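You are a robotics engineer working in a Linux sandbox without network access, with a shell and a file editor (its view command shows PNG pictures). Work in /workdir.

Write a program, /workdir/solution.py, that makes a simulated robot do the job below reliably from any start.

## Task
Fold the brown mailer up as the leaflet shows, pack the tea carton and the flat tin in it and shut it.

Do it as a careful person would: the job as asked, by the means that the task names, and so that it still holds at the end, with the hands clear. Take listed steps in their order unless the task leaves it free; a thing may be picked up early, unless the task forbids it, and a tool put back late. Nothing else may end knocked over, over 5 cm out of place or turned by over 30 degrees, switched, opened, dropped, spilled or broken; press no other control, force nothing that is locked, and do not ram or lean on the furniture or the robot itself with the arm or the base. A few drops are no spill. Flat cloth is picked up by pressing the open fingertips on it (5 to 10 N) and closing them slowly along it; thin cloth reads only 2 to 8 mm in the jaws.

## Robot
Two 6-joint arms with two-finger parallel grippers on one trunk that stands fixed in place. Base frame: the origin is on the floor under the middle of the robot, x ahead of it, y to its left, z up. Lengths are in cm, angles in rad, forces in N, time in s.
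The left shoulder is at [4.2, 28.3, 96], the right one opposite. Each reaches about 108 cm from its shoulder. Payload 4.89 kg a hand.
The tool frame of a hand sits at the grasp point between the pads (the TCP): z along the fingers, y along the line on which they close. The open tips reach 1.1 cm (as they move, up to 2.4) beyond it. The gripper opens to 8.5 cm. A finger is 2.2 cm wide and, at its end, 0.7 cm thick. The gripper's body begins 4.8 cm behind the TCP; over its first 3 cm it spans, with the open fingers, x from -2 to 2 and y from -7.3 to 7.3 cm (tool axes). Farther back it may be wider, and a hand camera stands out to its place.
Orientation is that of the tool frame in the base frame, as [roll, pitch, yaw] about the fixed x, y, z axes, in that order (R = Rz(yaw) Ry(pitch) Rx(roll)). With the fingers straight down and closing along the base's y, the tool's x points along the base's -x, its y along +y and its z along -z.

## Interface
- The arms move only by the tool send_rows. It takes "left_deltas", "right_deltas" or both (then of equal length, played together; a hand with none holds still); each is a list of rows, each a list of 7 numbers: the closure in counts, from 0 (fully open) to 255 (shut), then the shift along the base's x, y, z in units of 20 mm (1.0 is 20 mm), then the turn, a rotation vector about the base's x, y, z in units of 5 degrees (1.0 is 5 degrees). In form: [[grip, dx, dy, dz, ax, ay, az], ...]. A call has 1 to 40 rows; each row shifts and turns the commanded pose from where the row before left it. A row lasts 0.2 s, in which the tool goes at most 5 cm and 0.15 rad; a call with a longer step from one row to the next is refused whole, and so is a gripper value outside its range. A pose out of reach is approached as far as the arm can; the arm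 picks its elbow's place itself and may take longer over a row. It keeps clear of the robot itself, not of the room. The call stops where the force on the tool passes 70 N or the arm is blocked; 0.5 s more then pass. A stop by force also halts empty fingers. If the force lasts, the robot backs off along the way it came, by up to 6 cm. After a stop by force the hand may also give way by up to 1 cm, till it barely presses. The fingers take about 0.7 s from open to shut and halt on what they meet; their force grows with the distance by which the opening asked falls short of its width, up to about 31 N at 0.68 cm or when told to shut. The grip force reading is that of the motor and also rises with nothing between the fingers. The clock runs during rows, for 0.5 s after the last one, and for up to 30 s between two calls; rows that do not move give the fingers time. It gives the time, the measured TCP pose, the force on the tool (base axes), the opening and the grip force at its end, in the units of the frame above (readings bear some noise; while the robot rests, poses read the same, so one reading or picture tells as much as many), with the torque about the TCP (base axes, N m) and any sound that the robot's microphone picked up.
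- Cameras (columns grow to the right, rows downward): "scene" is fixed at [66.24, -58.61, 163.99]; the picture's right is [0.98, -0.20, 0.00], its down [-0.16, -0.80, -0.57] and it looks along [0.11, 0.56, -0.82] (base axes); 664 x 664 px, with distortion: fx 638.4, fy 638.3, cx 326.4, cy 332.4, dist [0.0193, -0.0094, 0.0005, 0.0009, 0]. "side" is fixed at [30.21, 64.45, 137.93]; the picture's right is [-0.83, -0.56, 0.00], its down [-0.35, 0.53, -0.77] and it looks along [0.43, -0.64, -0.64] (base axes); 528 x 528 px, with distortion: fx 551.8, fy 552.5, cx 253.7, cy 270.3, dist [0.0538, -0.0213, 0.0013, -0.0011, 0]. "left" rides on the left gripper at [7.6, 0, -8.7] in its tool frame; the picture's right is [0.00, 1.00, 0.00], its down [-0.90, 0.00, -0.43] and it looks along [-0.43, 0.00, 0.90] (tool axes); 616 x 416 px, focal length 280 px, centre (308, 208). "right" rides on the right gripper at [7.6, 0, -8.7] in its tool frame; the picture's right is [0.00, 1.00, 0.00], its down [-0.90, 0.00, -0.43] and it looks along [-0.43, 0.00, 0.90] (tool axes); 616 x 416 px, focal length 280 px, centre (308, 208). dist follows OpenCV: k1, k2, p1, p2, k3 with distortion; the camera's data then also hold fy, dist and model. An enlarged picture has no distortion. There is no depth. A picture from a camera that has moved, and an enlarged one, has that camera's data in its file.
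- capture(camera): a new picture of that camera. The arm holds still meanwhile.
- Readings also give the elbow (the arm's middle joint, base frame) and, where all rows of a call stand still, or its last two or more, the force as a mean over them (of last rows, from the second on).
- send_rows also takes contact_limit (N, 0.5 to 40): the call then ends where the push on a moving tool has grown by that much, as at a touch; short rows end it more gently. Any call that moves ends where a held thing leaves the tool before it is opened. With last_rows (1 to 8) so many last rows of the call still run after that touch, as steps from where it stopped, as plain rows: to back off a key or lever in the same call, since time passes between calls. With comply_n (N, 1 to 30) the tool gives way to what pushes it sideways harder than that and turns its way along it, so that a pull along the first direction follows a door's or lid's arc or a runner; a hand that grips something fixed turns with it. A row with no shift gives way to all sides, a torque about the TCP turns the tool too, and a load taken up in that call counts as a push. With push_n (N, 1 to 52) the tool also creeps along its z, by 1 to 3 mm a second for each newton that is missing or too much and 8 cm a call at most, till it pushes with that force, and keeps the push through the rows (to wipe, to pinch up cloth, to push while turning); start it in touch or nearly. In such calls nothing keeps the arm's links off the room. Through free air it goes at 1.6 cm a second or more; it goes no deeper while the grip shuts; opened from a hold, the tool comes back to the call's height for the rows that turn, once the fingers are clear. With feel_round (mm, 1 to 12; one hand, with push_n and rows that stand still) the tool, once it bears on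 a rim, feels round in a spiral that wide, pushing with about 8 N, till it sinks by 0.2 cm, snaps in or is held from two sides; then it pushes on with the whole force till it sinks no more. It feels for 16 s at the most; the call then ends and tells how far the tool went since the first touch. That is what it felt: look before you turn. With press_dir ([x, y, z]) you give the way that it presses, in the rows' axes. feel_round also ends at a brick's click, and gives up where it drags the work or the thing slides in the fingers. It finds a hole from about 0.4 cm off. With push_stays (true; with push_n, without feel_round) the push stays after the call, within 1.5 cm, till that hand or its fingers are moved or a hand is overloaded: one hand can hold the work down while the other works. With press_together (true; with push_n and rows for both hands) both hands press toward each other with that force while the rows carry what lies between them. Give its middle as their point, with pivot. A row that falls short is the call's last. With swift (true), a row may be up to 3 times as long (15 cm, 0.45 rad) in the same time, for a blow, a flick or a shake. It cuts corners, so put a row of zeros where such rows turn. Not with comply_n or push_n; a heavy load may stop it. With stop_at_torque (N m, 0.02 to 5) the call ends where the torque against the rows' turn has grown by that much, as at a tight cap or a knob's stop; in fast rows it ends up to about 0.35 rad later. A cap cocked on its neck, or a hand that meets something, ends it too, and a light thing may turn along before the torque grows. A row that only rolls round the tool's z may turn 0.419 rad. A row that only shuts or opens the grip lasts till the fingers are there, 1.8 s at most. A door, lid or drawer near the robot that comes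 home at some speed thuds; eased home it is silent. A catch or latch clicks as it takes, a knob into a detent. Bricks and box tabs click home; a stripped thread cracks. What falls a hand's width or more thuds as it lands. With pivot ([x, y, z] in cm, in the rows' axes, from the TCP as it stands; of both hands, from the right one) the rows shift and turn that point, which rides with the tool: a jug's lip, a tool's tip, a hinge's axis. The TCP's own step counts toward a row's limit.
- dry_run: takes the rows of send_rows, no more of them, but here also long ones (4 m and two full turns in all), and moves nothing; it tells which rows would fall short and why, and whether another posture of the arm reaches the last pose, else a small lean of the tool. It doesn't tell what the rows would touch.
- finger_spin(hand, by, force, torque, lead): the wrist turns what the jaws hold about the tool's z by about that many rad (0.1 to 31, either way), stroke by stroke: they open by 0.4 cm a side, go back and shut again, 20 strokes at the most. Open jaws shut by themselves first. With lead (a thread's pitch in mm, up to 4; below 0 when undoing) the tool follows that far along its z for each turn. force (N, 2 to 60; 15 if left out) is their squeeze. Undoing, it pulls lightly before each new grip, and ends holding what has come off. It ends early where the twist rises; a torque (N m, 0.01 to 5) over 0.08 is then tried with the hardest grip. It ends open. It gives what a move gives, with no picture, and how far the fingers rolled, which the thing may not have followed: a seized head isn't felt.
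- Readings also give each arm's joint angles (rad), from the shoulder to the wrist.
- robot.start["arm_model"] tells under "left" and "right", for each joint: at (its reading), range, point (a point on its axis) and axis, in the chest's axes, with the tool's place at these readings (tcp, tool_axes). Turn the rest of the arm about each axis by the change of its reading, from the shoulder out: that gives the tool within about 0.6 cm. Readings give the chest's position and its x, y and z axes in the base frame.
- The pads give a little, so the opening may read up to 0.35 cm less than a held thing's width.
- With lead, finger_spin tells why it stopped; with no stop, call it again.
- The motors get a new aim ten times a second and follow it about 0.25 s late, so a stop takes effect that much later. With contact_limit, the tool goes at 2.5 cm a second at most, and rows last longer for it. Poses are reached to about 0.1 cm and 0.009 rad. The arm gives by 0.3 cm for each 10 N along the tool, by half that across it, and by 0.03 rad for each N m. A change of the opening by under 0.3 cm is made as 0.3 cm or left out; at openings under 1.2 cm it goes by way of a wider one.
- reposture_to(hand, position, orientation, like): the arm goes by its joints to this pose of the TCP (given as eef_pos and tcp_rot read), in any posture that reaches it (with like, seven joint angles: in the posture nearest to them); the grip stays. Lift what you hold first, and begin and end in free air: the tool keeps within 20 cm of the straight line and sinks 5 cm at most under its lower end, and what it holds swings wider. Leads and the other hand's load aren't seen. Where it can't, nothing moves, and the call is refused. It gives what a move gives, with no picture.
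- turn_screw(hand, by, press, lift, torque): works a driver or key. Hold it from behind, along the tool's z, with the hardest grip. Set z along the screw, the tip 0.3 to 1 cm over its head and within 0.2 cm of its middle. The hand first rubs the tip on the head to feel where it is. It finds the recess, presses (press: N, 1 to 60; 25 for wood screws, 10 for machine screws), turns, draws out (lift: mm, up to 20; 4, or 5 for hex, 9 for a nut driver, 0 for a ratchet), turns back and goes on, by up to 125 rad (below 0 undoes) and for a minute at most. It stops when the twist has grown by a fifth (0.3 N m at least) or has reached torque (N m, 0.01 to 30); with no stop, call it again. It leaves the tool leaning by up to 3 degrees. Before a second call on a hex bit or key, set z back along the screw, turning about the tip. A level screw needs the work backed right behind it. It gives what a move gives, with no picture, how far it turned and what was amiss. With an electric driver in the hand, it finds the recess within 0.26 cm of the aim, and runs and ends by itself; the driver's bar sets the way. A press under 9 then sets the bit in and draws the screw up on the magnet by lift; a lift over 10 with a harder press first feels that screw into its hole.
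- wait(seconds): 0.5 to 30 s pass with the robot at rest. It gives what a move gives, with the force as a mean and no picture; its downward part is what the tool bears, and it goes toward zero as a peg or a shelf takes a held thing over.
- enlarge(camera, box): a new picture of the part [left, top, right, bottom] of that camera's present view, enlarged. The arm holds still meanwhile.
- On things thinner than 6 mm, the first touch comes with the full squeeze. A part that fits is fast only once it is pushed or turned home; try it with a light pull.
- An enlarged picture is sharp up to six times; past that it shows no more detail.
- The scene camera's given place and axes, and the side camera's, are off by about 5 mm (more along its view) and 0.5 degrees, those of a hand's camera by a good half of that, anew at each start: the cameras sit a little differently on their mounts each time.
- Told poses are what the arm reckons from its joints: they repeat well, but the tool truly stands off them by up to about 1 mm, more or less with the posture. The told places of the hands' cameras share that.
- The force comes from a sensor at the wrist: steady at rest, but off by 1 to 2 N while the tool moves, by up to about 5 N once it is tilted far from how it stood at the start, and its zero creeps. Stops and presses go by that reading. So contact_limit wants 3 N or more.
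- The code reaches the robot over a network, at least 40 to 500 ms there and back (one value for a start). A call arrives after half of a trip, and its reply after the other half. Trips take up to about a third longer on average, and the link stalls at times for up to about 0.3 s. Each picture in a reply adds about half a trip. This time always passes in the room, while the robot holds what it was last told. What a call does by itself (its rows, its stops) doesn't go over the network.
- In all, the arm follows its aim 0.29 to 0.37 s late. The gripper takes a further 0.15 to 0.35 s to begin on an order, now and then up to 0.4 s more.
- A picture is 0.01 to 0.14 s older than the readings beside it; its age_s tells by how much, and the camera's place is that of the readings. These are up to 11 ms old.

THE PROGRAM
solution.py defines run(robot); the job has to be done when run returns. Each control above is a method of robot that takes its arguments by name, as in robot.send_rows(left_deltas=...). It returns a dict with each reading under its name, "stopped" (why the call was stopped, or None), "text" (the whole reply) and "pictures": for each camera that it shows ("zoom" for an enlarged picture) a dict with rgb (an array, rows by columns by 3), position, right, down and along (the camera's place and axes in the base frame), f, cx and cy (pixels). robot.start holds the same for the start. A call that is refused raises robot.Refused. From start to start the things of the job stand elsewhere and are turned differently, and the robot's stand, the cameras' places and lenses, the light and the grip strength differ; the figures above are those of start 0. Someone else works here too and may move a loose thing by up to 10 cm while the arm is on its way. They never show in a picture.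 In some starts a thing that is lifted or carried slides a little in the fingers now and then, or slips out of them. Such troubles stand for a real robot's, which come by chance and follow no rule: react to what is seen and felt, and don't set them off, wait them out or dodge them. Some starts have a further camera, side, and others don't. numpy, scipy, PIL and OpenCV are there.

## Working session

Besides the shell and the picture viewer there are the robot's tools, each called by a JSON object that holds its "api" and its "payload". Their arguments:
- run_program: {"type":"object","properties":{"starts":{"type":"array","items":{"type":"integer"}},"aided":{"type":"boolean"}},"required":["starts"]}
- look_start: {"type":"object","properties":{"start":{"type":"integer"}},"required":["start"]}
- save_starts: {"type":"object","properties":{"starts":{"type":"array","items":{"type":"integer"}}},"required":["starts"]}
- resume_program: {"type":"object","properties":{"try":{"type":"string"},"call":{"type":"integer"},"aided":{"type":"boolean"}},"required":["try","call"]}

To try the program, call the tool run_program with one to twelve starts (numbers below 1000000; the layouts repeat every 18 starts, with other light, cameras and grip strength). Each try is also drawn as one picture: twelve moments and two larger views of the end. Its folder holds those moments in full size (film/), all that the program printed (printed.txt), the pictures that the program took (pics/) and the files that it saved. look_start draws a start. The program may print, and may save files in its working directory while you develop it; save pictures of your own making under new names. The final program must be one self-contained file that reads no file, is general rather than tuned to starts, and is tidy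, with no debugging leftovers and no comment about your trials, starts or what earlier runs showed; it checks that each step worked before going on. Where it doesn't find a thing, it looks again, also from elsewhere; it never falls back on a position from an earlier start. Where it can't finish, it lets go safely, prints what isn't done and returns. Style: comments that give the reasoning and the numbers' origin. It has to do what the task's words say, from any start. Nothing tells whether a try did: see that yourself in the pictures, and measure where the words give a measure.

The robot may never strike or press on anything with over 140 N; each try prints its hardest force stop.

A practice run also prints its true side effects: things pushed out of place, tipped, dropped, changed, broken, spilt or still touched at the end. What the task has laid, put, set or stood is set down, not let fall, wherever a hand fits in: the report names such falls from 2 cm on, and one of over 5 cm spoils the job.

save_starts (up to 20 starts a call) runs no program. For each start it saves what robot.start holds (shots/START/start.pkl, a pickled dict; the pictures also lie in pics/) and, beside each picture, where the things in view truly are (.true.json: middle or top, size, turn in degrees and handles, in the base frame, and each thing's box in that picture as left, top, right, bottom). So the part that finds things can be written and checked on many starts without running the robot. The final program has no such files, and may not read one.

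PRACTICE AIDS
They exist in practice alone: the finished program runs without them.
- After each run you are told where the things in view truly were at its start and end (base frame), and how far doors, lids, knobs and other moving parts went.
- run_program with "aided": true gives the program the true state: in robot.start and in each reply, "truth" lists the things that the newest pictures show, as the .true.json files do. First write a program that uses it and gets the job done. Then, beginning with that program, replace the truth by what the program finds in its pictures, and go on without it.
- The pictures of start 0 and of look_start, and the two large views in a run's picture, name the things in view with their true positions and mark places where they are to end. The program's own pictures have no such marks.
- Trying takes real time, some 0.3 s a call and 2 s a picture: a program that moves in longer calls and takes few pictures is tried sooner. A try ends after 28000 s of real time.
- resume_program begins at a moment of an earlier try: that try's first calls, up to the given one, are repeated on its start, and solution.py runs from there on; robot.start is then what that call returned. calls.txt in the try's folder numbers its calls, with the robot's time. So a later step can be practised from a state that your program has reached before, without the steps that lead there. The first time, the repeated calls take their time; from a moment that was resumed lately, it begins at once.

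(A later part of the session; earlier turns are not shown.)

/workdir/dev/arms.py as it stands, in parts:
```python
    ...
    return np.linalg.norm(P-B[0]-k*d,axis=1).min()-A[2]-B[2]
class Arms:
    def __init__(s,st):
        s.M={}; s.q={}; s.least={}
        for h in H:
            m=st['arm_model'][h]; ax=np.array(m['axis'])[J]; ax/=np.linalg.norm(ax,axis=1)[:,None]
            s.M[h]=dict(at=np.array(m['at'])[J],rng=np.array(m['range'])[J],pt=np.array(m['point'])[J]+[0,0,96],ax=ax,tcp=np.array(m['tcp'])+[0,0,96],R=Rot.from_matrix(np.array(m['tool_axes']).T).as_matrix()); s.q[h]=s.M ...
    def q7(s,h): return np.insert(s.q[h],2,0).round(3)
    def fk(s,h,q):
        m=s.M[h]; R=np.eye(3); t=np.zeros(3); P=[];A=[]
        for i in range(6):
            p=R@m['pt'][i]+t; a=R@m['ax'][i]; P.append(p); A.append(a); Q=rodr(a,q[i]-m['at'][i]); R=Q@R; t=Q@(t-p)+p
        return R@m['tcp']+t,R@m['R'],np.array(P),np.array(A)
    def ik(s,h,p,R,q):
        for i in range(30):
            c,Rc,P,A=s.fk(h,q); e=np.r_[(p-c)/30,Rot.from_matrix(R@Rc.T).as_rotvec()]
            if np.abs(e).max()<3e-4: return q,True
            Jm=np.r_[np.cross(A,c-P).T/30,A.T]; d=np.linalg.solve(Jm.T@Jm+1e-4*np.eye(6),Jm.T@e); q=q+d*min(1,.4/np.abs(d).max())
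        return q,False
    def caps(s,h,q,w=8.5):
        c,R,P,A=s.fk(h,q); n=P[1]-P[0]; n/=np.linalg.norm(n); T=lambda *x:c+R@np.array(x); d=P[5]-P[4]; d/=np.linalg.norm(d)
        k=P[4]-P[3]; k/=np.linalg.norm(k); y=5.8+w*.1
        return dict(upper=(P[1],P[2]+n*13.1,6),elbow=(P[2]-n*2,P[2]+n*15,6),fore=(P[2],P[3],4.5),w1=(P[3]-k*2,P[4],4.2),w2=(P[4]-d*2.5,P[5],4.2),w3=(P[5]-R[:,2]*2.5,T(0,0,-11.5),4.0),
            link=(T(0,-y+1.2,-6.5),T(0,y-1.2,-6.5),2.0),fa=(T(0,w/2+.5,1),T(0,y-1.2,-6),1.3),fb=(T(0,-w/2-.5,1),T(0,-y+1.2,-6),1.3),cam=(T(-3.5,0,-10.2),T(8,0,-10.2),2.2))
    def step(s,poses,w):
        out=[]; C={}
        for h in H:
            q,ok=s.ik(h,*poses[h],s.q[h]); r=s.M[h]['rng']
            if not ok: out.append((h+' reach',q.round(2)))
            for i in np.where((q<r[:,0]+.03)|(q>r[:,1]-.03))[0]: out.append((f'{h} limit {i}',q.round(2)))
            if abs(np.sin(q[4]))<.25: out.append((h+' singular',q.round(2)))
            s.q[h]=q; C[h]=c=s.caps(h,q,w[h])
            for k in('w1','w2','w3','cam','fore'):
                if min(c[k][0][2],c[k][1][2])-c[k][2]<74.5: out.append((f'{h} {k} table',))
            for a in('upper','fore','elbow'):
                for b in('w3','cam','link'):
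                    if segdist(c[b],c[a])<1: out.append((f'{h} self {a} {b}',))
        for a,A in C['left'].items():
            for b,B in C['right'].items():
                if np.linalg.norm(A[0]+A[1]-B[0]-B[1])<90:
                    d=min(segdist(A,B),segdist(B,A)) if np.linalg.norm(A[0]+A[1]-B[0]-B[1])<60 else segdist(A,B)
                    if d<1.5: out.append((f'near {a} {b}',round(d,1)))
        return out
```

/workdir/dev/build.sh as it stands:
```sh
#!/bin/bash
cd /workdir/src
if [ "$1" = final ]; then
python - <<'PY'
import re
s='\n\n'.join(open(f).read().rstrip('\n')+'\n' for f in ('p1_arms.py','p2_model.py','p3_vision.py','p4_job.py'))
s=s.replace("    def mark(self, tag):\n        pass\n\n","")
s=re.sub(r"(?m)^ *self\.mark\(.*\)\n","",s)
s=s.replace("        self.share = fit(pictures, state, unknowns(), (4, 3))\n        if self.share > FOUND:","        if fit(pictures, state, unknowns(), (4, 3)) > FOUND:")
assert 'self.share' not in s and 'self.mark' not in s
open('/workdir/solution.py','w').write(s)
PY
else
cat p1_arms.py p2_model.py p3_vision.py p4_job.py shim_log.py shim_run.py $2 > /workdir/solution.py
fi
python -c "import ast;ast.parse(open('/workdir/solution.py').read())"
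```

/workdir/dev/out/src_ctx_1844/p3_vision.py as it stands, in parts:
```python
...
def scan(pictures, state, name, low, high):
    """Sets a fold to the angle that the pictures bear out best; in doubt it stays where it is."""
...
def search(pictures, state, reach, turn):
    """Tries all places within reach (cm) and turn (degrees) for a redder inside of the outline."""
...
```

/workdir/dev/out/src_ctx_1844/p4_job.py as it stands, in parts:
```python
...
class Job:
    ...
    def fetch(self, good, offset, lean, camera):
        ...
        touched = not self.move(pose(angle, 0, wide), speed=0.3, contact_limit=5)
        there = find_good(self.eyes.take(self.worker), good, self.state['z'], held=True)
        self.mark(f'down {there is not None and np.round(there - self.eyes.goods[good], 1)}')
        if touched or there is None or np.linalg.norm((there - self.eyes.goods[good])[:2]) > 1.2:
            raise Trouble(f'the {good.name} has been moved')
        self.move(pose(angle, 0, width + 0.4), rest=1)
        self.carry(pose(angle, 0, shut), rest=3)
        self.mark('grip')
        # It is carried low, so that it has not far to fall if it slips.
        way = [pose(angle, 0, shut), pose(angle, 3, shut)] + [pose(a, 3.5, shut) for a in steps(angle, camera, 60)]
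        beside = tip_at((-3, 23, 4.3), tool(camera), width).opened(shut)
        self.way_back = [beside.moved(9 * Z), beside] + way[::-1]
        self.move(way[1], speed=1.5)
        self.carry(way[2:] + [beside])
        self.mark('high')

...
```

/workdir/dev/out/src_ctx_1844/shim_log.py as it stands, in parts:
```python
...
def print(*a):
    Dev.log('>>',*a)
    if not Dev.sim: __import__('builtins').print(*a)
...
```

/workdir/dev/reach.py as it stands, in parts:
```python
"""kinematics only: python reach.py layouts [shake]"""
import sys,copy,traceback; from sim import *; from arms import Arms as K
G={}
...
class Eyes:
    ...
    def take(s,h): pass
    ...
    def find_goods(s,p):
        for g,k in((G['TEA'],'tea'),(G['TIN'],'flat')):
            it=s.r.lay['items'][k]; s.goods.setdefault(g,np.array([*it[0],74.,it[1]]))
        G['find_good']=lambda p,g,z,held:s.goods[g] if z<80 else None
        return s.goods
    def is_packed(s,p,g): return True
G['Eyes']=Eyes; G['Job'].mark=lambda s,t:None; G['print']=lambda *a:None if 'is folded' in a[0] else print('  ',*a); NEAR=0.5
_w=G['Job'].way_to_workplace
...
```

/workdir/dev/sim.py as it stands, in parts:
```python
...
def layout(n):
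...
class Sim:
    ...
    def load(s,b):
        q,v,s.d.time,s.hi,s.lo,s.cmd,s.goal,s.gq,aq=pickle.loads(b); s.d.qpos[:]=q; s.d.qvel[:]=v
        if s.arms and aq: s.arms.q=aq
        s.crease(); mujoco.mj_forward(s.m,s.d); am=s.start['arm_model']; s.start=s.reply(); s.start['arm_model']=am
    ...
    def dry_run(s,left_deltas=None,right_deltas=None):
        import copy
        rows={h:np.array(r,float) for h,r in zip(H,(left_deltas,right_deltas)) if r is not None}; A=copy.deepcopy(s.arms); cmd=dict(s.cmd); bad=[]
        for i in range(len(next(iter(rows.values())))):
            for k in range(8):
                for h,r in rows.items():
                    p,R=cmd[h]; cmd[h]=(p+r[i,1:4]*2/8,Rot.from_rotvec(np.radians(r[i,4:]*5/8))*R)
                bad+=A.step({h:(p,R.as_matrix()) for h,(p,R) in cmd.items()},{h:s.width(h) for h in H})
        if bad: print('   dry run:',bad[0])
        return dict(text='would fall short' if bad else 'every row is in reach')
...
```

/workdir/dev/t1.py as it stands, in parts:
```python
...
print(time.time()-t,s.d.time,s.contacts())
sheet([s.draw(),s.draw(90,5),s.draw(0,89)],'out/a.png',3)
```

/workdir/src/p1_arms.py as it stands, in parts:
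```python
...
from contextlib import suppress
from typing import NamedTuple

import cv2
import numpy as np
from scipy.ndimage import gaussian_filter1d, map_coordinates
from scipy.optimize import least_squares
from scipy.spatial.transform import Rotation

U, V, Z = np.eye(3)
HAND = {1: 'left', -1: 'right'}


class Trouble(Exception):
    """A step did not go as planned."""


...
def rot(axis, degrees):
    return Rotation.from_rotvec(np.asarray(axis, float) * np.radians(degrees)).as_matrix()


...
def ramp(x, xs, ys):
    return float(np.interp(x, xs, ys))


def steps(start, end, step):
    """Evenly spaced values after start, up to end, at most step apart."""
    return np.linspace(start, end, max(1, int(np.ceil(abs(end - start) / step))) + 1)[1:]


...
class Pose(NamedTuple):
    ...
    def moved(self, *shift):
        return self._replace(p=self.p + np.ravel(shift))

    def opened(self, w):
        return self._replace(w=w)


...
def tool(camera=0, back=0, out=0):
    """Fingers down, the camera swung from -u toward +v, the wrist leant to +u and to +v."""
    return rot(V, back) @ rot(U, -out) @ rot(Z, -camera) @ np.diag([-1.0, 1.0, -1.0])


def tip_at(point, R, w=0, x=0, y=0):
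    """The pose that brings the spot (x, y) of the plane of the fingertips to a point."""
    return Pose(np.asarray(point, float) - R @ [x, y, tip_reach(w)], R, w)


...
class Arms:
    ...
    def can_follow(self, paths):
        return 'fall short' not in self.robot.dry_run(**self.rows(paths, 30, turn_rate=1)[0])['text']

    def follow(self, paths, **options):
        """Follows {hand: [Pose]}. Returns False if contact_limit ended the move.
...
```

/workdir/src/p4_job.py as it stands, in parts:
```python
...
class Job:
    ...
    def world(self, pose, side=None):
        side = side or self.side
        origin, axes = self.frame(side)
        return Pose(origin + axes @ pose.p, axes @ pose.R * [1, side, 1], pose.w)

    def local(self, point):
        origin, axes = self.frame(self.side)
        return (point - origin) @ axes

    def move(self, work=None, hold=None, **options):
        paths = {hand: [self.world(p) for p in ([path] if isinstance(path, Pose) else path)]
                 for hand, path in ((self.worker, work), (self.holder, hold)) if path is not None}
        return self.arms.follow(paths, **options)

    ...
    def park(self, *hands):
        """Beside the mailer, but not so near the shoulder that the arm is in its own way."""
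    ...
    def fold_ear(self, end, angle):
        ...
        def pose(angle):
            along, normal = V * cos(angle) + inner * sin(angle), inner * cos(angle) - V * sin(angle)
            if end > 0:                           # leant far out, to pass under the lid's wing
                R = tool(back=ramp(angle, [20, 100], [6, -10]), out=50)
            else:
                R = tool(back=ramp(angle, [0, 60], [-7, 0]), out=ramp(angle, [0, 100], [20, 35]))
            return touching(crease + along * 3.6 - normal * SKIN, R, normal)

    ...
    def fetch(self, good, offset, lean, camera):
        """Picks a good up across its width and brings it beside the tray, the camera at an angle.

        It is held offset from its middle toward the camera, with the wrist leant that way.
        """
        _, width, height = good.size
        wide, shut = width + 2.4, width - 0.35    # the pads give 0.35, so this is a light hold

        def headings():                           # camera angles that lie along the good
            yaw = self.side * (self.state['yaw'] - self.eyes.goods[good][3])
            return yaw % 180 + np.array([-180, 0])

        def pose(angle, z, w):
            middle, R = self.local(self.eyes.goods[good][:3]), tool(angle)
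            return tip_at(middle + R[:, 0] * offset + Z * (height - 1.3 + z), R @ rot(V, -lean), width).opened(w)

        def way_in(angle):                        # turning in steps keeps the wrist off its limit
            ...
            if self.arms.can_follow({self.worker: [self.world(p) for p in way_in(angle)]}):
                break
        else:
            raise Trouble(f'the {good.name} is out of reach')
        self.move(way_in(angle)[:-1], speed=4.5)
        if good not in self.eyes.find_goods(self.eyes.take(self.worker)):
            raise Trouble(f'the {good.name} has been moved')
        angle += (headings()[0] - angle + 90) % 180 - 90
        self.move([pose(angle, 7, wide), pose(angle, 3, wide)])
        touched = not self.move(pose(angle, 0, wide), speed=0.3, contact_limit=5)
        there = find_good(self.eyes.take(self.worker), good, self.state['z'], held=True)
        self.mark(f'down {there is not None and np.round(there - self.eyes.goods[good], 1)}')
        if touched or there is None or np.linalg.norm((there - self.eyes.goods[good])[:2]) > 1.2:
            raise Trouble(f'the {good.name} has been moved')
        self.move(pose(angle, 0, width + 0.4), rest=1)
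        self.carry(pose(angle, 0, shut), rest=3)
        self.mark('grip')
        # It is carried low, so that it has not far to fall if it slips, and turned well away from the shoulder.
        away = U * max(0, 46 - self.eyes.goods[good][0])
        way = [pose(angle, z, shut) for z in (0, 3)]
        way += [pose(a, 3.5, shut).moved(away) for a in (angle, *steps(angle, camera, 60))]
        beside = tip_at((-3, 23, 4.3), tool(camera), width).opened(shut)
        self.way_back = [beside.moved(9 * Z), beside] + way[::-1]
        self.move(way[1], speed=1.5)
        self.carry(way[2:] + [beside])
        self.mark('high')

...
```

```bash
cd /workdir; cat runs/026_start70/log.txt | cut -c1-1500
```

```text
ear (2, 9, 12): every row is in reach
ear (-2, 4, 3): right hand would fall short: row 2 (row 2: the arm would meet the robot's body; short by 1.6 cm and 0.105 rad; no clear posture reaches the last pose from here; it does with the tool turned by [-0.262, 0.0, -0.035] rad about the base axes)
ear (-1.8, 0, 0.3): right hand would fall short: row 2 (row 2: the arm would meet the robot's body; short by 1.0 cm and 0.052 rad; no clear posture reaches the last pose from here; it does with the tool turned by [-0.262, 0.0, -0.035] rad about the base axes)
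ear (0, 0, 0): every row is in reach
tea way 79: left hand would fall short: row 3 (row 3: the arm would meet the robot's body; short by 2.8 cm and 0.0 rad; no clear posture reaches the last pose from here; it does with the tool turned by [-0.052, 0.244, -0.07] rad about the base axes)
tea 79 14: every row is in reach
tea 79 7: every row is in reach
tea 79 0: left hand would fall short: row 1 (row 1: the arm would meet the robot's body; short by 1.2 cm and 0.017 rad; no clear posture reaches the last pose from here; it does with the tool turned by [-0.052, 0.244, -0.07] rad about the base axes)
tea way -101: left hand would fall short: row 1, 2, 3 (row 1: the arm would meet the robot's body; short by 0.6 cm and 0.035 rad; another posture of the arm reaches the last pose)
tea -101 14: left hand would fall short: row 2, 3 (row 2: joint 6 at its end (1 is at the shoulder); short by 2.3 cm and 0.471 rad; another posture of the arm reaches the last pose)
tea -101 7: left hand would fall short: row 2, 3 (row 2: joint 6 at its end (1 is at the shoulder); short by 2.9 cm and 0.471 rad; another posture of the arm reaches the last pose)
tea -101 0: left hand would fall short: row 2, 3 (row 2: joint 6 at its end (1 is at the shoulder); short by 3.8 cm and 0.471 rad; another posture of the arm reaches the last pose)
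clock: 3.0
left_eef_pos: [48.03, 30.96, 97.03]
left_tcp_rot: [3.141, 0.093, 1.569]
left_force: [0.4, -0.1, 0.1]
left_ft_torque: [0.03, 0.04, 0.01]
left_width: 8.51
left_finger_force: 0.0
left_joint angles: [-0.112, -0.106, 0.0, 2.126, 2.009, 1.478, -1.684]
left_elbow: [1.59, 40.79, 138.3]
right_eef_pos: [47.98, -30.94, 96.95]
right_tcp_rot: [3.14, 0.084, -1.567]
right_force: [0.6, 1.0, -0.1]
right_ft_torque: [-0.14, 0.1, 0.03]
right_width: 8.51
right_finger_force: 0.0
right_joint angles: [-0.106, -0.105, 0.0, 2.126, 2.011, 1.487, -1.679]
right_elbow: [1.7, -40.79, 138.29]
left joints allow a turn about the tool's z of: [1.222, -4.712]
right joints allow a turn about the tool's z of: [4.712, -1.222]
chest position: [-0.01, 0.01, 96.0]
chest axes: [[1.0, 0.0001, 0.0], [-0.0001, 1.0, 0.0], [0.0, 0.0, 1.0]]
{'left': {'at': [0.44541, 0.32777, 0.0, 1.48039, 1.80607, 1.57202, 0.44471], 'range': [[-2.96706, 2.96706], [-1.65806, 1.95477], [0.0, 0.0], [0.03491, 2.86234], [-1.15192, 4.76475], [-2.96706, 2.96706], [-3.05433, 3.05433]], 'point': [[6.0, 42.0, 0.0], [0.05, 29.55, 0.0], [0.05, 29.55, 0.0], [18.04, 35.47, 40.24], [52.43, 19.06, 31.02], [46.96, 7.6, 31.02], [55.97, 3.31, 21.0]], 'axis': [[0.0, 0.0, -1.0], [0.4308, 0.9024, 0.0], [0.0, 0.0, 0.0], [0.4308, 0.9024, 0.0], [-0.4308, -0.9024, 0.0], [0.9024, -0.4308, -0.0021], [0.0014, -0.0019, 1.0]], 'slides': [False, False, False, False, False, False, False], 'tcp': [55.95, 3.34, 6.79], 'tool_axes': [[-1.0, 0.0007, 0.0014], [0.0007, 1.0, 0.0019], [-0.0014, 0.0019, -1.0]]}, 'right': {'at': [-0.48293, -0.43965, 0.0, 2.14152, 1.70117, 1.57097, -0.48346], 'range': [[-2.96706, 2.96706], [-1.65806, 1.95477], [0.0, 0.0], [0.03491, 2.86234], [-1.15192, 4.76475], [-2.96706, 2.96706], [-3.05433, 3.05433]], 'point': [[6.0, -42.0, 0.0], [12.41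, -29.78, 0.0], [12.41, -29.78, 0.0], [-9.69, -32.98, 38.46], [24.72, -51.03, 33.33], [30.62, -39.78, 33.33], [39.47, -44.42, 23.33]], 'axis': [[0.0, 0.0, 1.0], [0.4644, 0.8856, 0.0], [0.0, 0.0, 0.0], [0.4644, 0.8856, 0.0], [-0.4644, -0.8856, 0.0], [-0.8856, 0.4644, 0.0007], [-0.0007, 0.0002, -1.0]], 'slides': [False, False, False, False, False, False, False], 'tcp': [39.46, -44.42, 9.12], 'tool_axes': [[-1.0, -0.0005, 0.0007], [-0.0005, 1.0, 0.0002], [-0.0007, 0.0002, -1.0]]}}
```

```bash
cd /workdir; cat > /tmp/probe.py <<'E'

def run(robot):
    import pickle
    j=Job(robot); a=j.arms; rng=np.random.default_rng(0); out=[]
    j.state.update(x=50,y=0,z=74.,yaw=0); j.side=1; j.park('left','right')
    a.follow({'right':[a.aim['right'].moved(5,-25,0)]})
    for i in range(420):
        cam=rng.choice([0,0,90,90,rng.uniform(-170,150)]); back=rng.uniform(-20,25); o=rng.uniform(-20,50); y=rng.uniform(-12,48); z=74+rng.choice([1,2,5,10,16,25])
        w=rng.choice([0,8.])
        if y<0 and o<0: o=-o
        P=[tip_at((60,y,z),tool(c,back,o),w) for c in steps(90,cam,100)]
        n=len(P); P+=[P[-1].moved(-d,0,0) for d in np.arange(14,49.1,1)]
        rows,wp=a.rows({'left':P},100,turn_rate=3)
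        try: t=robot.dry_run(**rows)['text']
        except robot.Refused as e: t='refused '+str(e)
        out.append(dict(P=[tuple(p) for p in P],wp=wp,t=t,a=(cam,back,o,y,z,w)))
    pickle.dump(out,open('scan.pkl','wb'))
E
cat src/p1_arms.py src/p2_model.py src/p3_vision.py src/p4_job.py /tmp/probe.py > solution.py
```

```text
(no output)
```

{"api": "run_program", "payload": {"starts": [0], "aided": true}}

```text
start 0: the program ran to its end; ended at 151 s after 422 calls; force stops 0; side effects: none; picture: runs/027_start0/film.png
truly, at the start (base frame, cm): brown mailer middle [70.8, -8.4, 74.1], turned -118.0 degrees; tea carton middle [76.5, 32.1, 75.0], turned 114.0 degrees; brown mailer inside top [71.2, -8.6, 74.3], turned -118.0 degrees; flat tin middle [72.8, -36.4, 74.9], turned -150.0 degrees; brown mailer right inner wall middle [61.9, -25.4, 74.1], turned to 0.0 degrees (shut 90.0, open 0.0); brown mailer right wall top middle [63.5, -22.4, 74.1], turned to 0.0 degrees (shut 90.0, open 0.0); brown mailer right outer wall middle [65.1, -19.3, 74.1], turned to -0.0 degrees (shut 90.0, open 0.0); brown mailer right front ear middle [58.0, -14.4, 74.1], turned to -0.0 degrees (shut 90.0, open 0.0); brown mailer left front ear middle [68.4, 5.5, 74.1], turned to -0.0 degrees (shut 90.0, open 0.0); brown mailer right back ear middle [73.2, -22.3, 74.1], turned to 0.0 degrees (shut 90.0, open 0.0); brown mailer left inner wall middle [79.7, 8.6, 74.1], turned to 0.0 degrees (shut 90.0, open 0.0); brown mailer left wall top middle [78.1, 5.5, 74.1], turned to 0.0 degrees (shut 90.0, open 0.0); brown mailer left outer wall middle [76.5, 2.4, 74.1], turned to -0.0 degrees (shut 90.0, open 0.0); brown mailer front wall middle [63.1, -4.4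, 74.1], turned to 0.0 degrees (shut 90.0, open 0.0); brown mailer right lid wing middle [81.4, -25.5, 74.1], turned to 0.0 degrees (shut 90.0, open 0.0); brown mailer back wall middle [78.5, -12.4, 74.1], turned to -0.0 degrees (shut 90.0, open 0.0)
truly, at the end (base frame, cm): brown mailer middle [70.8, -8.4, 74.1], turned -118.0 degrees; tea carton middle [76.5, 32.1, 75.0], turned 114.0 degrees; brown mailer inside top [71.2, -8.6, 74.3], turned -118.0 degrees; flat tin middle [72.8, -36.4, 74.9], turned -150.0 degrees; brown mailer left front ear middle [68.4, 5.5, 74.1], turned to -0.0 degrees (shut 90.0, open 0.0); brown mailer right inner wall middle [61.9, -25.4, 74.1], turned to 0.0 degrees (shut 90.0, open 0.0); brown mailer right wall top middle [63.5, -22.4, 74.1], turned to 0.0 degrees (shut 90.0, open 0.0); brown mailer left inner wall middle [79.7, 8.6, 74.1], turned to 0.0 degrees (shut 90.0, open 0.0); brown mailer left wall top middle [78.1, 5.5, 74.1], turned to 0.0 degrees (shut 90.0, open 0.0); brown mailer left outer wall middle [76.5, 2.4, 74.1], turned to -0.0 degrees (shut 90.0, open 0.0); brown mailer front wall middle [63.1, -4.4, 74.1], turned to 0.0 degrees (shut 90.0, open 0.0); brown mailer right back ear middle [73.2, -22.3, 74.1], turned to 0.0 degrees (shut 90.0, open 0.0); brown mailer right outer wall middle [65.1, -19.3, 74.1], turned to -0.0 degrees (shut 90.0, open 0.0); brown mailer right lid wing middle [81.4, -25.5, 74.1], turned to 0.0 degrees (shut 90.0, open 0.0)
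truly, parts that move: brown mailer right inner wall turns from 90 (shut) to 0 (open) degrees: 0 at the start, 0 to 0 on the way, 0 at the end; brown mailer right wall top turns from 90 (shut) to 0 (open) degrees: 0 at the start, 0 to 0 on the way, 0 at the end; brown mailer right outer wall turns from 90 (shut) to 0 (open) degrees: -0 at the start, -0 to -0 on the way, -0 at the end; brown mailer right front ear turns from 90 (shut) to 0 (open) degrees: -0 at the start, -0 to -0 on the way, -0 at the end; brown mailer left front ear turns from 90 (shut) to 0 (open) degrees: -0 at the start, -0 to -0 on the way, -0 at the end; brown mailer right back ear turns from 90 (shut) to 0 (open) degrees: 0 at the start, 0 to 0 on the way, 0 at the end; brown mailer left inner wall turns from 90 (shut) to 0 (open) degrees: 0 at the start, 0 to 0 on the way, 0 at the end; brown mailer left wall top turns from 90 (shut) to 0 (open) degrees: 0 at the start, 0 to 0 on the way, 0 at the end
```

```bash
cd /workdir; python - <<'E'
import pickle,re,collections,numpy as np
D=pickle.load(open('runs/027_start0/scan.pkl','rb'))
c=collections.Counter()
for d in D:
    m=re.search(r'\(row (\d+): ([^;]*);',d['t']); c[m[2] if m else d['t'][:60]]+=1
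print(c)
for d in D[:6]: print(np.round(d['a']),d['t'][:250])
E
```

```text
Counter({"the arm would meet the robot's body": 316, 'every row is in reach': 92, 'joint 6 at its end (1 is at the shoulder)': 11, "the arm can't take that pose from this posture": 1})
[ 90. -18. -19.  37.  76.   8.] left hand would fall short: row 11, 12, 13, 14, 15, 16, 17, 18, 19, 20, 21, 22, 23, 24, 25, 26, 27, 28, 29, 30, 31, 32, 33, 34, 35, 36, 37 (row 11: the arm would meet the robot's body; short by 1.2 cm and 0.0 rad; no clear posture reaches the last po
[24. 13. 18. 44. 76.  8.] left hand would fall short: row 24, 25, 26, 27, 28, 29, 30, 31, 32, 33, 34, 35, 36, 37 (row 24: the arm would meet the robot's body; short by 1.0 cm and 0.0 rad; no clear posture reaches the last pose from here)
[  0. -18.  31.  -1.  99.   0.] every row is in reach
[  3.  -7.  10. -10.  75.   0.] left hand would fall short: row 30, 31, 32, 33, 34, 35, 36, 37 (row 30: the arm would meet the robot's body; short by 0.4 cm and 0.0 rad; no clear posture reaches the last pose from here)
[90.  8.  7. 48. 84.  8.] left hand would fall short: row 27, 28, 29, 30, 31, 32, 33, 34, 35, 36, 37 (row 27: the arm would meet the robot's body; short by 1.3 cm and 0.0 rad; no clear posture reaches the last pose from here)
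[49.  9. 28. 11. 99.  0.] every row is in reach
```

```bash
cd /workdir/dev; cat > body.py <<'E'
import pickle,re,numpy as np
from arms import *
from sim import layout
D=pickle.load(open('../runs/027_start0/scan.pkl','rb')); K=Arms(layout(0)['start']); X=[]
for d in D:
    m=re.search(r'\(row (\d+): the arm would meet[^;]*; short by ([\d.]+) cm and ([\d.]+)',d['t']); 
    if not m and 'every' not in d['t']: continue
    q=np.array([-0.112,-0.106,2.126,2.009,1.478,-1.684]); last=d['wp'][int(m[1])-1] if m else len(d['P'])-1
    n=len(d['P'])-36
    if m and last<=n: continue
    for p,R,w in d['P'][:last+1]: q,ok=K.ik('left',p,R,q)
    if m: q,ok=K.ik('left',p+[float(m[2]),0,0],R,q)
    X.append((bool(m),q,w,d['a']))
pickle.dump(X,open('out/body.pkl','wb'))
import matplotlib; matplotlib.use('Agg'); import matplotlib.pyplot as plt
f,A=plt.subplots(2,3,figsize=(15,10))
for hit,q,w,a in X:
    c,R,P,_=K.fk('left',q); col='r' if hit else 'g'
    for k,pt in enumerate((P[3],P[4],P[5])):
        A[0,k].plot(pt[0],pt[1],col+'.'); A[1,k].plot(np.hypot(pt[0]-6,pt[1]-42),pt[2],col+'.')
plt.savefig('out/a.png',dpi=80)
E
python body.py
```

```text
Traceback (most recent call last):
  File "/workdir/dev/body.py", line 15, in <module>
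    import matplotlib; matplotlib.use('Agg'); import matplotlib.pyplot as plt
    ^^^^^^^^^^^^^^^^^
ModuleNotFoundError: No module named 'matplotlib'
```

View /workdir/dev/out/a.png

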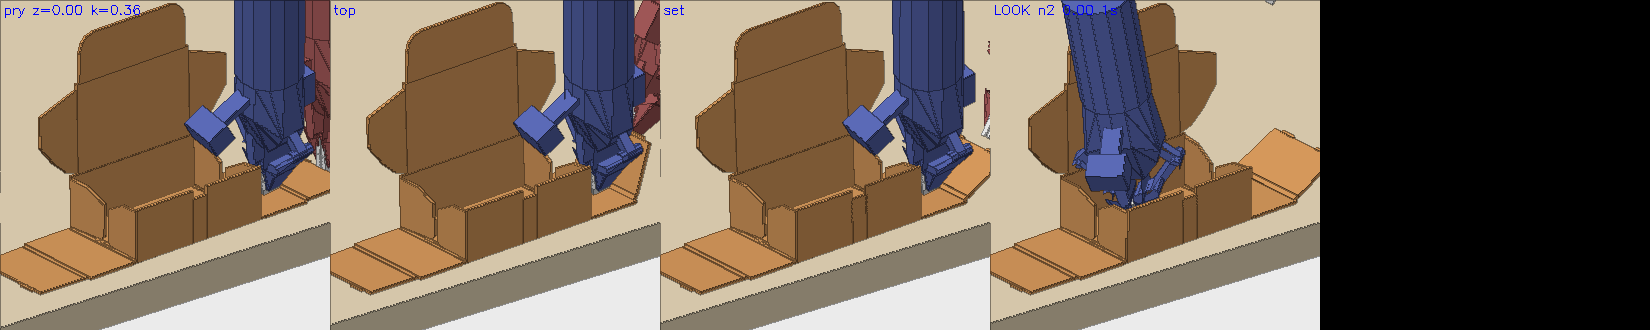

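```bash
cd /workdir/dev; python - <<'E'
s=open('body.py').read(); s=s[:s.index('import matplotlib')]+'''
import cv2
im=np.full((1000,1500,3),255,np.uint8)
for k in range(3):
    for g in range(0,70,10):
        for r in range(2):
            cv2.line(im,(k*500+g*7,r*500),(k*500+g*7,r*500+490),(220,)*3); cv2.line(im,(k*500,r*500+490-g*7),(k*500+490,r*500+490-g*7),(220,)*3)
for hit,q,w,a in X:
    c,R,P,_=K.fk('left',q); col=(0,0,255) if hit else (0,160,0)
    for k,pt in enumerate((P[3],P[4],P[5])):
        cv2.circle(im,(int(k*500+pt[0]*7),int(490-pt[1]*7)),2,col,-1); cv2.circle(im,(int(k*500+7*np.hypot(pt[0]-6,pt[1]-42)),int(990-(pt[2]-70)*7)),2,col,-1)
cv2.imwrite('out/a.png',im)
'''; open('body.py','w').write(s)
E
python body.py
```

```text
(no output)
```

View /workdir/dev/out/a.png

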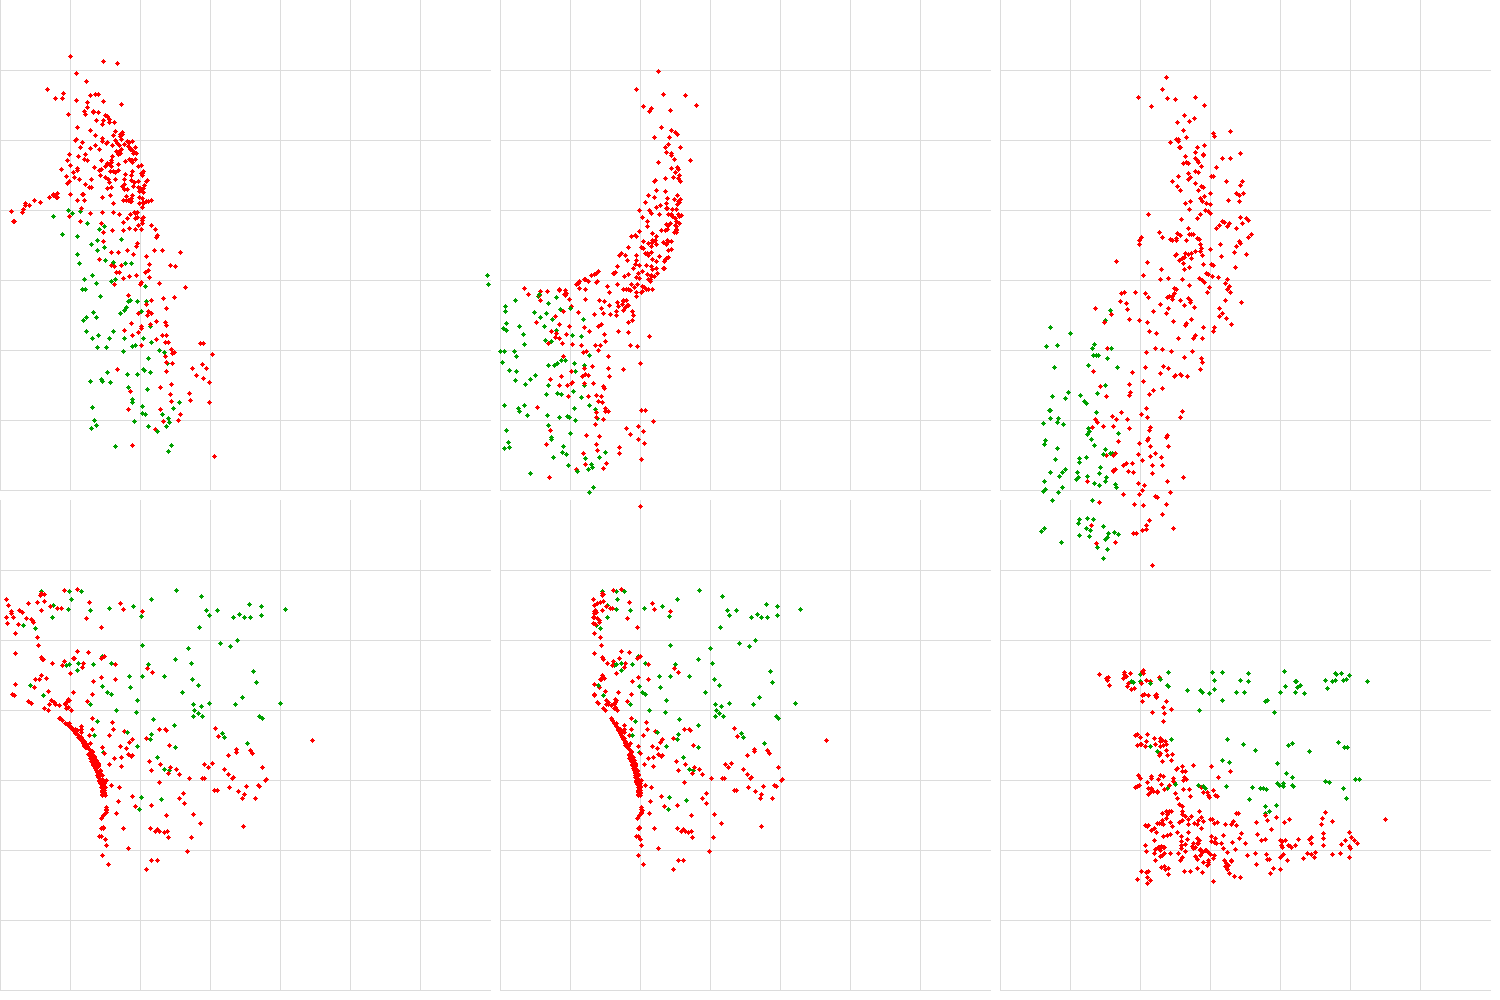

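```bash
cd /workdir/dev; cat > body2.py <<'E'
import pickle,numpy as np
from arms import *
from sim import layout
K=Arms(layout(0)['start']); X=pickle.load(open('out/body.pkl','rb')); R_=[]
for hit,q,w,a in X:
    c,R,P,_=K.fk('left',q); d=np.linalg.norm(P[3]-[6,42,min(P[3][2],96)])
    if hit: R_.append((d,*c,*P[3],q[2],*a))
R_=np.array(R_); print(np.histogram(R_[:,0],np.arange(12,20,.5)))
o=R_[R_[:,0]>15.8]; o=o[np.argsort(-o[:,1])]
np.set_printoptions(linewidth=200,suppress=True,precision=1); print('d tcp w1 elbow cam back out y z w'); print(o[:28])
E
python body2.py
```

```text
(array([ 0,  0,  0,  0,  3, 43, 83, 11,  6,  9,  6,  8,  5,  3,  5]), array([12. , 12.5, 13. , 13.5, 14. , 14.5, 15. , 15.5, 16. , 16.5, 17. ,
       17.5, 18. , 18.5, 19. , 19.5]))
d tcp w1 elbow cam back out y z w
[[  22.5   33.7   36.2   91.7   13.8   52.8  114.1    2.6    0.   -16.    43.9   34.5   90.     0. ]
 [  19.1   33.3   35.    92.2   10.4   45.4  114.3    2.7   90.   -17.5   20.1   34.2   90.     0. ]
 [  20.9   33.2   27.6   90.9   16.6   49.9  112.3    2.6    0.    -6.9   47.7   26.7   90.     8. ]
 [  24.7   33.2   40.3   91.6   14.1   56.5  114.3    2.5   71.1  -14.8   45.8   38.5   90.     0. ]
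 [  27.2   32.8   47.6  101.3    8.8   45.7  122.8    2.5 -139.7  -19.8    2.6   47.4   99.     0. ]
 [  15.9   31.1   32.3   84.8   12.9   51.4  106.7    2.8   90.   -12.9   49.7   31.3   84.     8. ]
 [  29.9   30.3   34.1  100.9   11.5   48.9  124.5    2.4   90.   -10.    38.    32.6   99.     0. ]
 [  16.6   30.3   29.7   84.9   14.7   49.8  107.7    2.7   90.    -2.3   44.7   28.8   84.     8. ]
 [  17.3   30.2   36.2   84.8   12.3   53.7  107.2    2.7    0.   -12.6   49.6   35.2   84.     8. ]
 [  17.5   29.9   40.3   86.1   10.9   50.   110.8    2.7   90.    -9.7   29.7   39.1   84.     0. ]
 [  16.9   29.9   42.    86.3   11.3   47.7  111.     2.7   60.9   -6.    14.    41.4   84.     0. ]
 [  28.8   29.2   33.9  100.1   10.    46.4  124.2    2.4 -122.2   -9.6   31.2   33.2   99.     8. ]
 [  18.    28.8   22.7   91.1   12.8   43.2  112.6    2.7    0.    -7.8   27.1   22.1   90.     8. ]
 [  17.    28.6   46.6   86.4   12.2   47.9  110.7    2.7  -57.4   -0.6    0.9   46.6   84.     0. ]
 [  22.3   28.5   29.    92.2   14.2   45.7  116.4    2.6    0.     0.7   25.1   28.    90.     0. ]
 [  29.6   28.5   31.3  100.1   12.6   47.1  124.4    2.4   90.    -1.3   31.4   30.7   99.     8. ]
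 [  20.2   28.4   37.4   84.9   14.8   55.4  108.3    2.6    0.     3.8   47.    36.5   84.     8. ]
 [  16.3   28.3   36.3   91.3    7.7   42.1  112.2    2.7   90.   -14.7   -2.7   36.4   90.     8. ]
 [  27.3   28.2   24.6  100.9   10.    44.   122.9    2.5  -60.6   -9.2   37.5   23.1   99.     0. ]
 [  23.8   28.1   34.7   92.2   14.2   48.7  117.4    2.6    0.     4.1   27.    33.6   90.     0. ]
 [  22.2   27.5   17.1  100.5    8.2   42.3  118.1    2.6   14.4  -18.    48.3   15.3   99.     0. ]
 [  21.9   27.5   29.6   92.3   13.1   44.4  116.6    2.6    0.    -0.5   17.3   28.8   90.     0. ]
 [  29.5   27.2   37.6  101.4    9.6   43.7  125.2    2.4  -20.1   -4.8    3.9   37.5   99.     0. ]
 [  23.6   27.    24.6   91.7   19.1   48.4  114.6    2.6    0.    17.1   42.8   23.    90.     0. ]
 [  20.9   26.8   -2.2   76.9   22.8   29.5   87.2    2.6    0.   -16.7   44.2   -3.1   76.     8. ]
 [  18.3   26.8   32.3   86.4   15.4   44.3  111.5    2.7    0.     4.8    7.2   32.    84.     0. ]
 [  22.8   26.8   46.9   91.3   10.8   49.9  116.9    2.6    0.    -0.7   14.2   46.6   90.     8. ]
 [  16.2   26.7   28.    91.2    8.1   41.7  112.1    2.8   90.   -15.2    8.2   27.8   90.     8. ]]
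```

```bash
cd /workdir/dev; python - <<'E'
s=open('arms.py').read()
s=s.replace("            s.q[h]=q; C[h]=c=s.caps(h,q,w[h])\n","""            s.q[h]=q; C[h]=c=s.caps(h,q,w[h]); _,_,P,_=s.fk(h,q); sy=42 if h=='left' else -42
            d=np.linalg.norm(P[3]-[6,sy,min(P[3][2],96)])-15.3
            if d<s.margin: out.append((f'n {h} pedestal',round(d,1)))
            d=np.hypot(P[5][0]-6,P[5][1]-sy)-24
            if d<s.margin: out.append((f'n {h} upper',round(d,1)))
""").replace("class Arms:\n","class Arms:\n    margin=0\n")
open('arms.py','w').write(s)
s=open('reach.py').read()
s=s.replace("G['Eyes']=Eyes;","K.margin=float(sys.argv[2]) if len(sys.argv)>2 else 2; G['Eyes']=Eyes;")
open('reach.py','w').write(s)
s=open('sim.py').read()
s=s.replace("A=copy.deepcopy(s.arms); cmd","A=copy.deepcopy(s.arms); A.margin=0; cmd")
open('sim.py','w').write(s)
E
python reach.py "range(0,18)" 2.5| grep -v "crease_side/pry"
```

```text
0   workplace [65.3  0.   0. ]
1   workplace [52.2  1.   0. ]
2   workplace [46.8 -5.   0. ]
     survey:226 n right upper -0.40
     survey/locate:243 n right upper 2.00
     fold_ears/fold_ear:449 n right pedestal 2.30
     lay_tea/fetch:611 n left pedestal 1.80
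     lay_tea/fetch:612 n left pedestal 1.20
     lay_tea/fetch:617 n left pedestal 1.10
     lay_tea/fetch:618 n left pedestal 1.10
     lay_tea/fetch:626 n left pedestal 1.40
     lay_tin/fetch:612 n right pedestal 1.80
     lay_tin/fetch:617 n right pedestal 1.70
     lay_tin/fetch:618 n right pedestal 1.70
     lay_tin/fetch:626 n right pedestal 2.10
3   workplace [45.8 -8.   0. ]
     fold_ears/fold_ear:449 n right pedestal 0.20
     fold_ears/fold_ear:450 n right pedestal 2.10
     lay_tea/fetch:607 n left pedestal 2.20
     lay_tea/fetch:611 n left pedestal 0.70
     lay_tea/fetch:612 n left pedestal 0.20
     lay_tea/fetch:617 n left pedestal 0.20
     lay_tea/fetch:618 n left pedestal 0.20
     lay_tea/fetch:626 n left pedestal 0.40
4   workplace [51.7 -1.   0. ]
5   workplace [46.1  0.   0. ]
   dry run: ('n left pedestal', np.float64(-0.2))
6   workplace [52.5 -1.   0. ]
7   workplace [46.3  0.   0. ]
     lay_tea/fetch:611 n left pedestal 1.40
     lay_tea/fetch:612 n left pedestal 0.60
     lay_tea/fetch:617 n left pedestal 0.60
     lay_tea/fetch:618 n left pedestal 0.60
     lay_tea/fetch:626 n left pedestal 0.90
8   workplace [53.8 -2.   0. ]
9   workplace [43.3  3.   0. ]
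   dry run: ('n left pedestal', np.float64(-0.1))
   dry run: ('n left upper', np.float64(-0.8))
   lay_tea: the tea carton is out of reach
     raise_walls/fold_back_wall:413 leaflet left fa 0.90; leaflet left fb 1.10
     raise_walls/fold_back_wall:415 leaflet left fa 1.70; leaflet left fb 1.90
     fold_ears/fold_ear:449 n left pedestal 0.20
     tuck_flap/hold:142 leaflet right cam 2.00
     tuck_flap/release:151 leaflet right cam 2.00
10   workplace [53.4 -2.   0. ]
     lay_tea/fetch:611 n left pedestal 2.20
     lay_tea/fetch:612 n left pedestal 1.50
     lay_tea/fetch:617 n left pedestal 1.40
     lay_tea/fetch:618 n left pedestal 1.40
     lay_tea/fetch:626 n left pedestal 1.70
11   workplace [55.4  0.   0. ]
12   workplace [43.3  2.   0. ]
     raise_walls/fold_back_wall:413 leaflet left fa 1.10; leaflet left fb 1.40
     raise_walls/fold_back_wall:415 leaflet left fa 1.90
     fold_ears/fold_ear:449 n left pedestal 0.80
     lay_tea/fetch:611 n left pedestal 2.10
     lay_tea/fetch:612 n left pedestal 1.20
     lay_tea/fetch:617 n left pedestal 1.10
     lay_tea/fetch:618 n left pedestal 1.10
     lay_tea/fetch:626 n left pedestal 1.60
13   workplace [46.3 -5.   0. ]
   dry run: ('n left pedestal', np.float64(-0.2))
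     survey:226 n right upper 0.60
     survey/locate:243 n right upper 2.00
     fold_ears/fold_ear:449 n right pedestal 1.90
     lay_tea/fetch:607 n left upper 2.30
14   workplace [53.9  0.   0. ]
15   workplace [56.8  0.   0. ]
16   workplace [43.5 -9.   0. ]
     survey:226 n right upper -3.60
     survey/locate:243 n right upper -2.00
     raise_walls/fold_back_wall:413 leaflet right fa 1.70; leaflet right fb 1.50
     fold_ears/fold_ear:449 n right pedestal -2.20
     fold_ears/fold_ear:450 n right pedestal -0.60
     tuck_flap/hold:142 leaflet right cam 1.80
     tuck_flap/release:151 leaflet right cam 1.80
17   workplace [47.9 -8.   0. ]
     fold_ears/fold_ear:449 n right pedestal 2.20
```

```bash
cd /workdir; python - <<'E'
p='src/p4_job.py'; s=open(p).read()
def rep(a,b):
    global s
    assert s.count(a)==1,a
    s=s.replace(a,b)
rep("""            else:
                R = tool(back=ramp(angle, [0, 60], [-7, 0]), out=ramp(angle, [0, 100], [20, 35]))""",
"""            else:                                 # nearly upright at first, to keep off the shoulder
                R = tool(back=ramp(angle, [0, 60], [-5, 0]), out=ramp(angle, [-30, 15, 100], [5, 22, 35]))""")
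old=s[s.index("        def headings():"):s.index("        self.move([pose(angle, 7, wide), pose(angle, 3, wide)])")]
rep(old,'''        away = U * max(0, 49 - self.eyes.goods[good][0])          # the hand turns there, off the shoulder

        def heading():                            # a camera angle that lies along the good
            return self.side * (self.state['yaw'] - self.eyes.goods[good][3]) % 180

        def pose(angle, z, w):
            middle, R = self.local(self.eyes.goods[good][:3]), tool(angle)
            return tip_at(middle + R[:, 0] * offset + Z * (height - 1.3 + z), R @ rot(V, -lean), width).opened(w)

        def way_in(angle):                        # in steps, or the wrist would turn the short way round
            return ([pose(a, 14, wide).moved(away) for a in steps(80, angle, 60)]
                    + [pose(angle, z, wide) for z in (10, 7, 0)])

        # Either end will do. The wrist turns 10 degrees short of a full turn; the closing jaws make up for that.
        ends = sorted(heading() + np.arange(-360, 181, 180), key=lambda a: abs(a - 50))[:3]
        for skew, end in product((0, 7, -7), ends):
            if self.arms.can_follow({self.worker: [self.world(p) for p in way_in(end + skew)]}):
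                break
        else:
            raise Trouble(f'the {good.name} is out of reach')
        self.move(way_in(end + skew)[:-1], speed=4.5)
        if good not in self.eyes.find_goods(self.eyes.take(self.worker)):
            raise Trouble(f'the {good.name} has been moved')
        angle = end + skew + (heading() - end + 90) % 180 - 90
''')
rep('''        # It is carried low, so that it has not far to fall if it slips, and turned well away from the shoulder.
        away = U * max(0, 46 - self.eyes.goods[good][0])
''','''        # It is carried low, so that it has not far to fall if it slips.
''')
rep("so this is a light hold\n\n        away","so this is a light hold\n        away")
open(p,'w').write(s)
p='src/p1_arms.py'; s=open(p).read()
rep("from typing import","from itertools import product\nfrom typing import")
open(p,'w').write(s)
E
cd dev; python reach.py "(2,3,5,7,9,10,12,13,16,17)" 2.5| grep -v "crease_side/pry"
```

```text
2   workplace [46.8 -5.   0. ]
     survey:226 n right upper -0.40
     survey/locate:243 n right upper 2.00
     lay_tea/fetch:614 n left pedestal 1.80
     lay_tea/fetch:615 n left pedestal 1.20
     lay_tea/fetch:620 n left pedestal 1.10
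     lay_tea/fetch:621 n left pedestal 1.10
     lay_tea/fetch:628 n left pedestal 1.40
     lay_tin/fetch:615 n right pedestal 1.80
     lay_tin/fetch:620 n right pedestal 1.70
     lay_tin/fetch:621 n right pedestal 1.70
     lay_tin/fetch:628 n right pedestal 2.10
3   workplace [45.8 -8.   0. ]
     lay_tea/fetch:610 n left pedestal 2.20
     lay_tea/fetch:614 n left pedestal 0.70
     lay_tea/fetch:615 n left pedestal 0.20
     lay_tea/fetch:620 n left pedestal 0.20
     lay_tea/fetch:621 n left pedestal 0.20
     lay_tea/fetch:628 n left pedestal 0.40
5   workplace [46.1  0.   0. ]
   dry run: ('n left pedestal', np.float64(-0.2))
7   workplace [46.3  0.   0. ]
     lay_tea/fetch:614 n left pedestal 1.40
     lay_tea/fetch:615 n left pedestal 0.60
     lay_tea/fetch:620 n left pedestal 0.60
     lay_tea/fetch:621 n left pedestal 0.60
     lay_tea/fetch:628 n left pedestal 0.90
9   workplace [43.3  3.   0. ]
   dry run: ('n left pedestal', np.float64(-0.1))
     raise_walls/fold_back_wall:413 leaflet left fa 0.90; leaflet left fb 1.10
     raise_walls/fold_back_wall:415 leaflet left fa 1.70; leaflet left fb 1.90
     tuck_flap/hold:142 leaflet right cam 2.00
     tuck_flap/release:151 leaflet right cam 2.00
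10   workplace [53.4 -2.   0. ]
     lay_tea/fetch:614 n left pedestal 2.20
     lay_tea/fetch:615 n left pedestal 1.50
     lay_tea/fetch:620 n left pedestal 1.40
     lay_tea/fetch:621 n left pedestal 1.40
     lay_tea/fetch:628 n left pedestal 1.70
12   workplace [43.3  2.   0. ]
     raise_walls/fold_back_wall:413 leaflet left fa 1.10; leaflet left fb 1.40
     raise_walls/fold_back_wall:415 leaflet left fa 1.90
     lay_tea/fetch:614 n left pedestal 2.10
     lay_tea/fetch:615 n left pedestal 1.20
     lay_tea/fetch:620 n left pedestal 1.10
     lay_tea/fetch:621 n left pedestal 1.10
     lay_tea/fetch:628 n left pedestal 1.60
13   workplace [46.3 -5.   0. ]
   dry run: ('n left pedestal', np.float64(-0.5))
   dry run: ('left limit 5', array([ 0.01,  0.26,  1.86,  1.82,  1.55, -3.09]))
     survey:226 n right upper 0.60
     survey/locate:243 n right upper 2.00
16   workplace [43.5 -9.   0. ]
     survey:226 n right upper -3.60
     survey/locate:243 n right upper -2.00
     raise_walls/fold_back_wall:413 leaflet right fa 1.70; leaflet right fb 1.50
     fold_ears/fold_ear:449 n right pedestal 2.30
     tuck_flap/hold:142 leaflet right cam 1.80
     tuck_flap/release:151 leaflet right cam 1.80
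17   workplace [47.9 -8.   0. ]
```

```bash
cd /workdir; dev/build.sh
```

```text
(no output)
```

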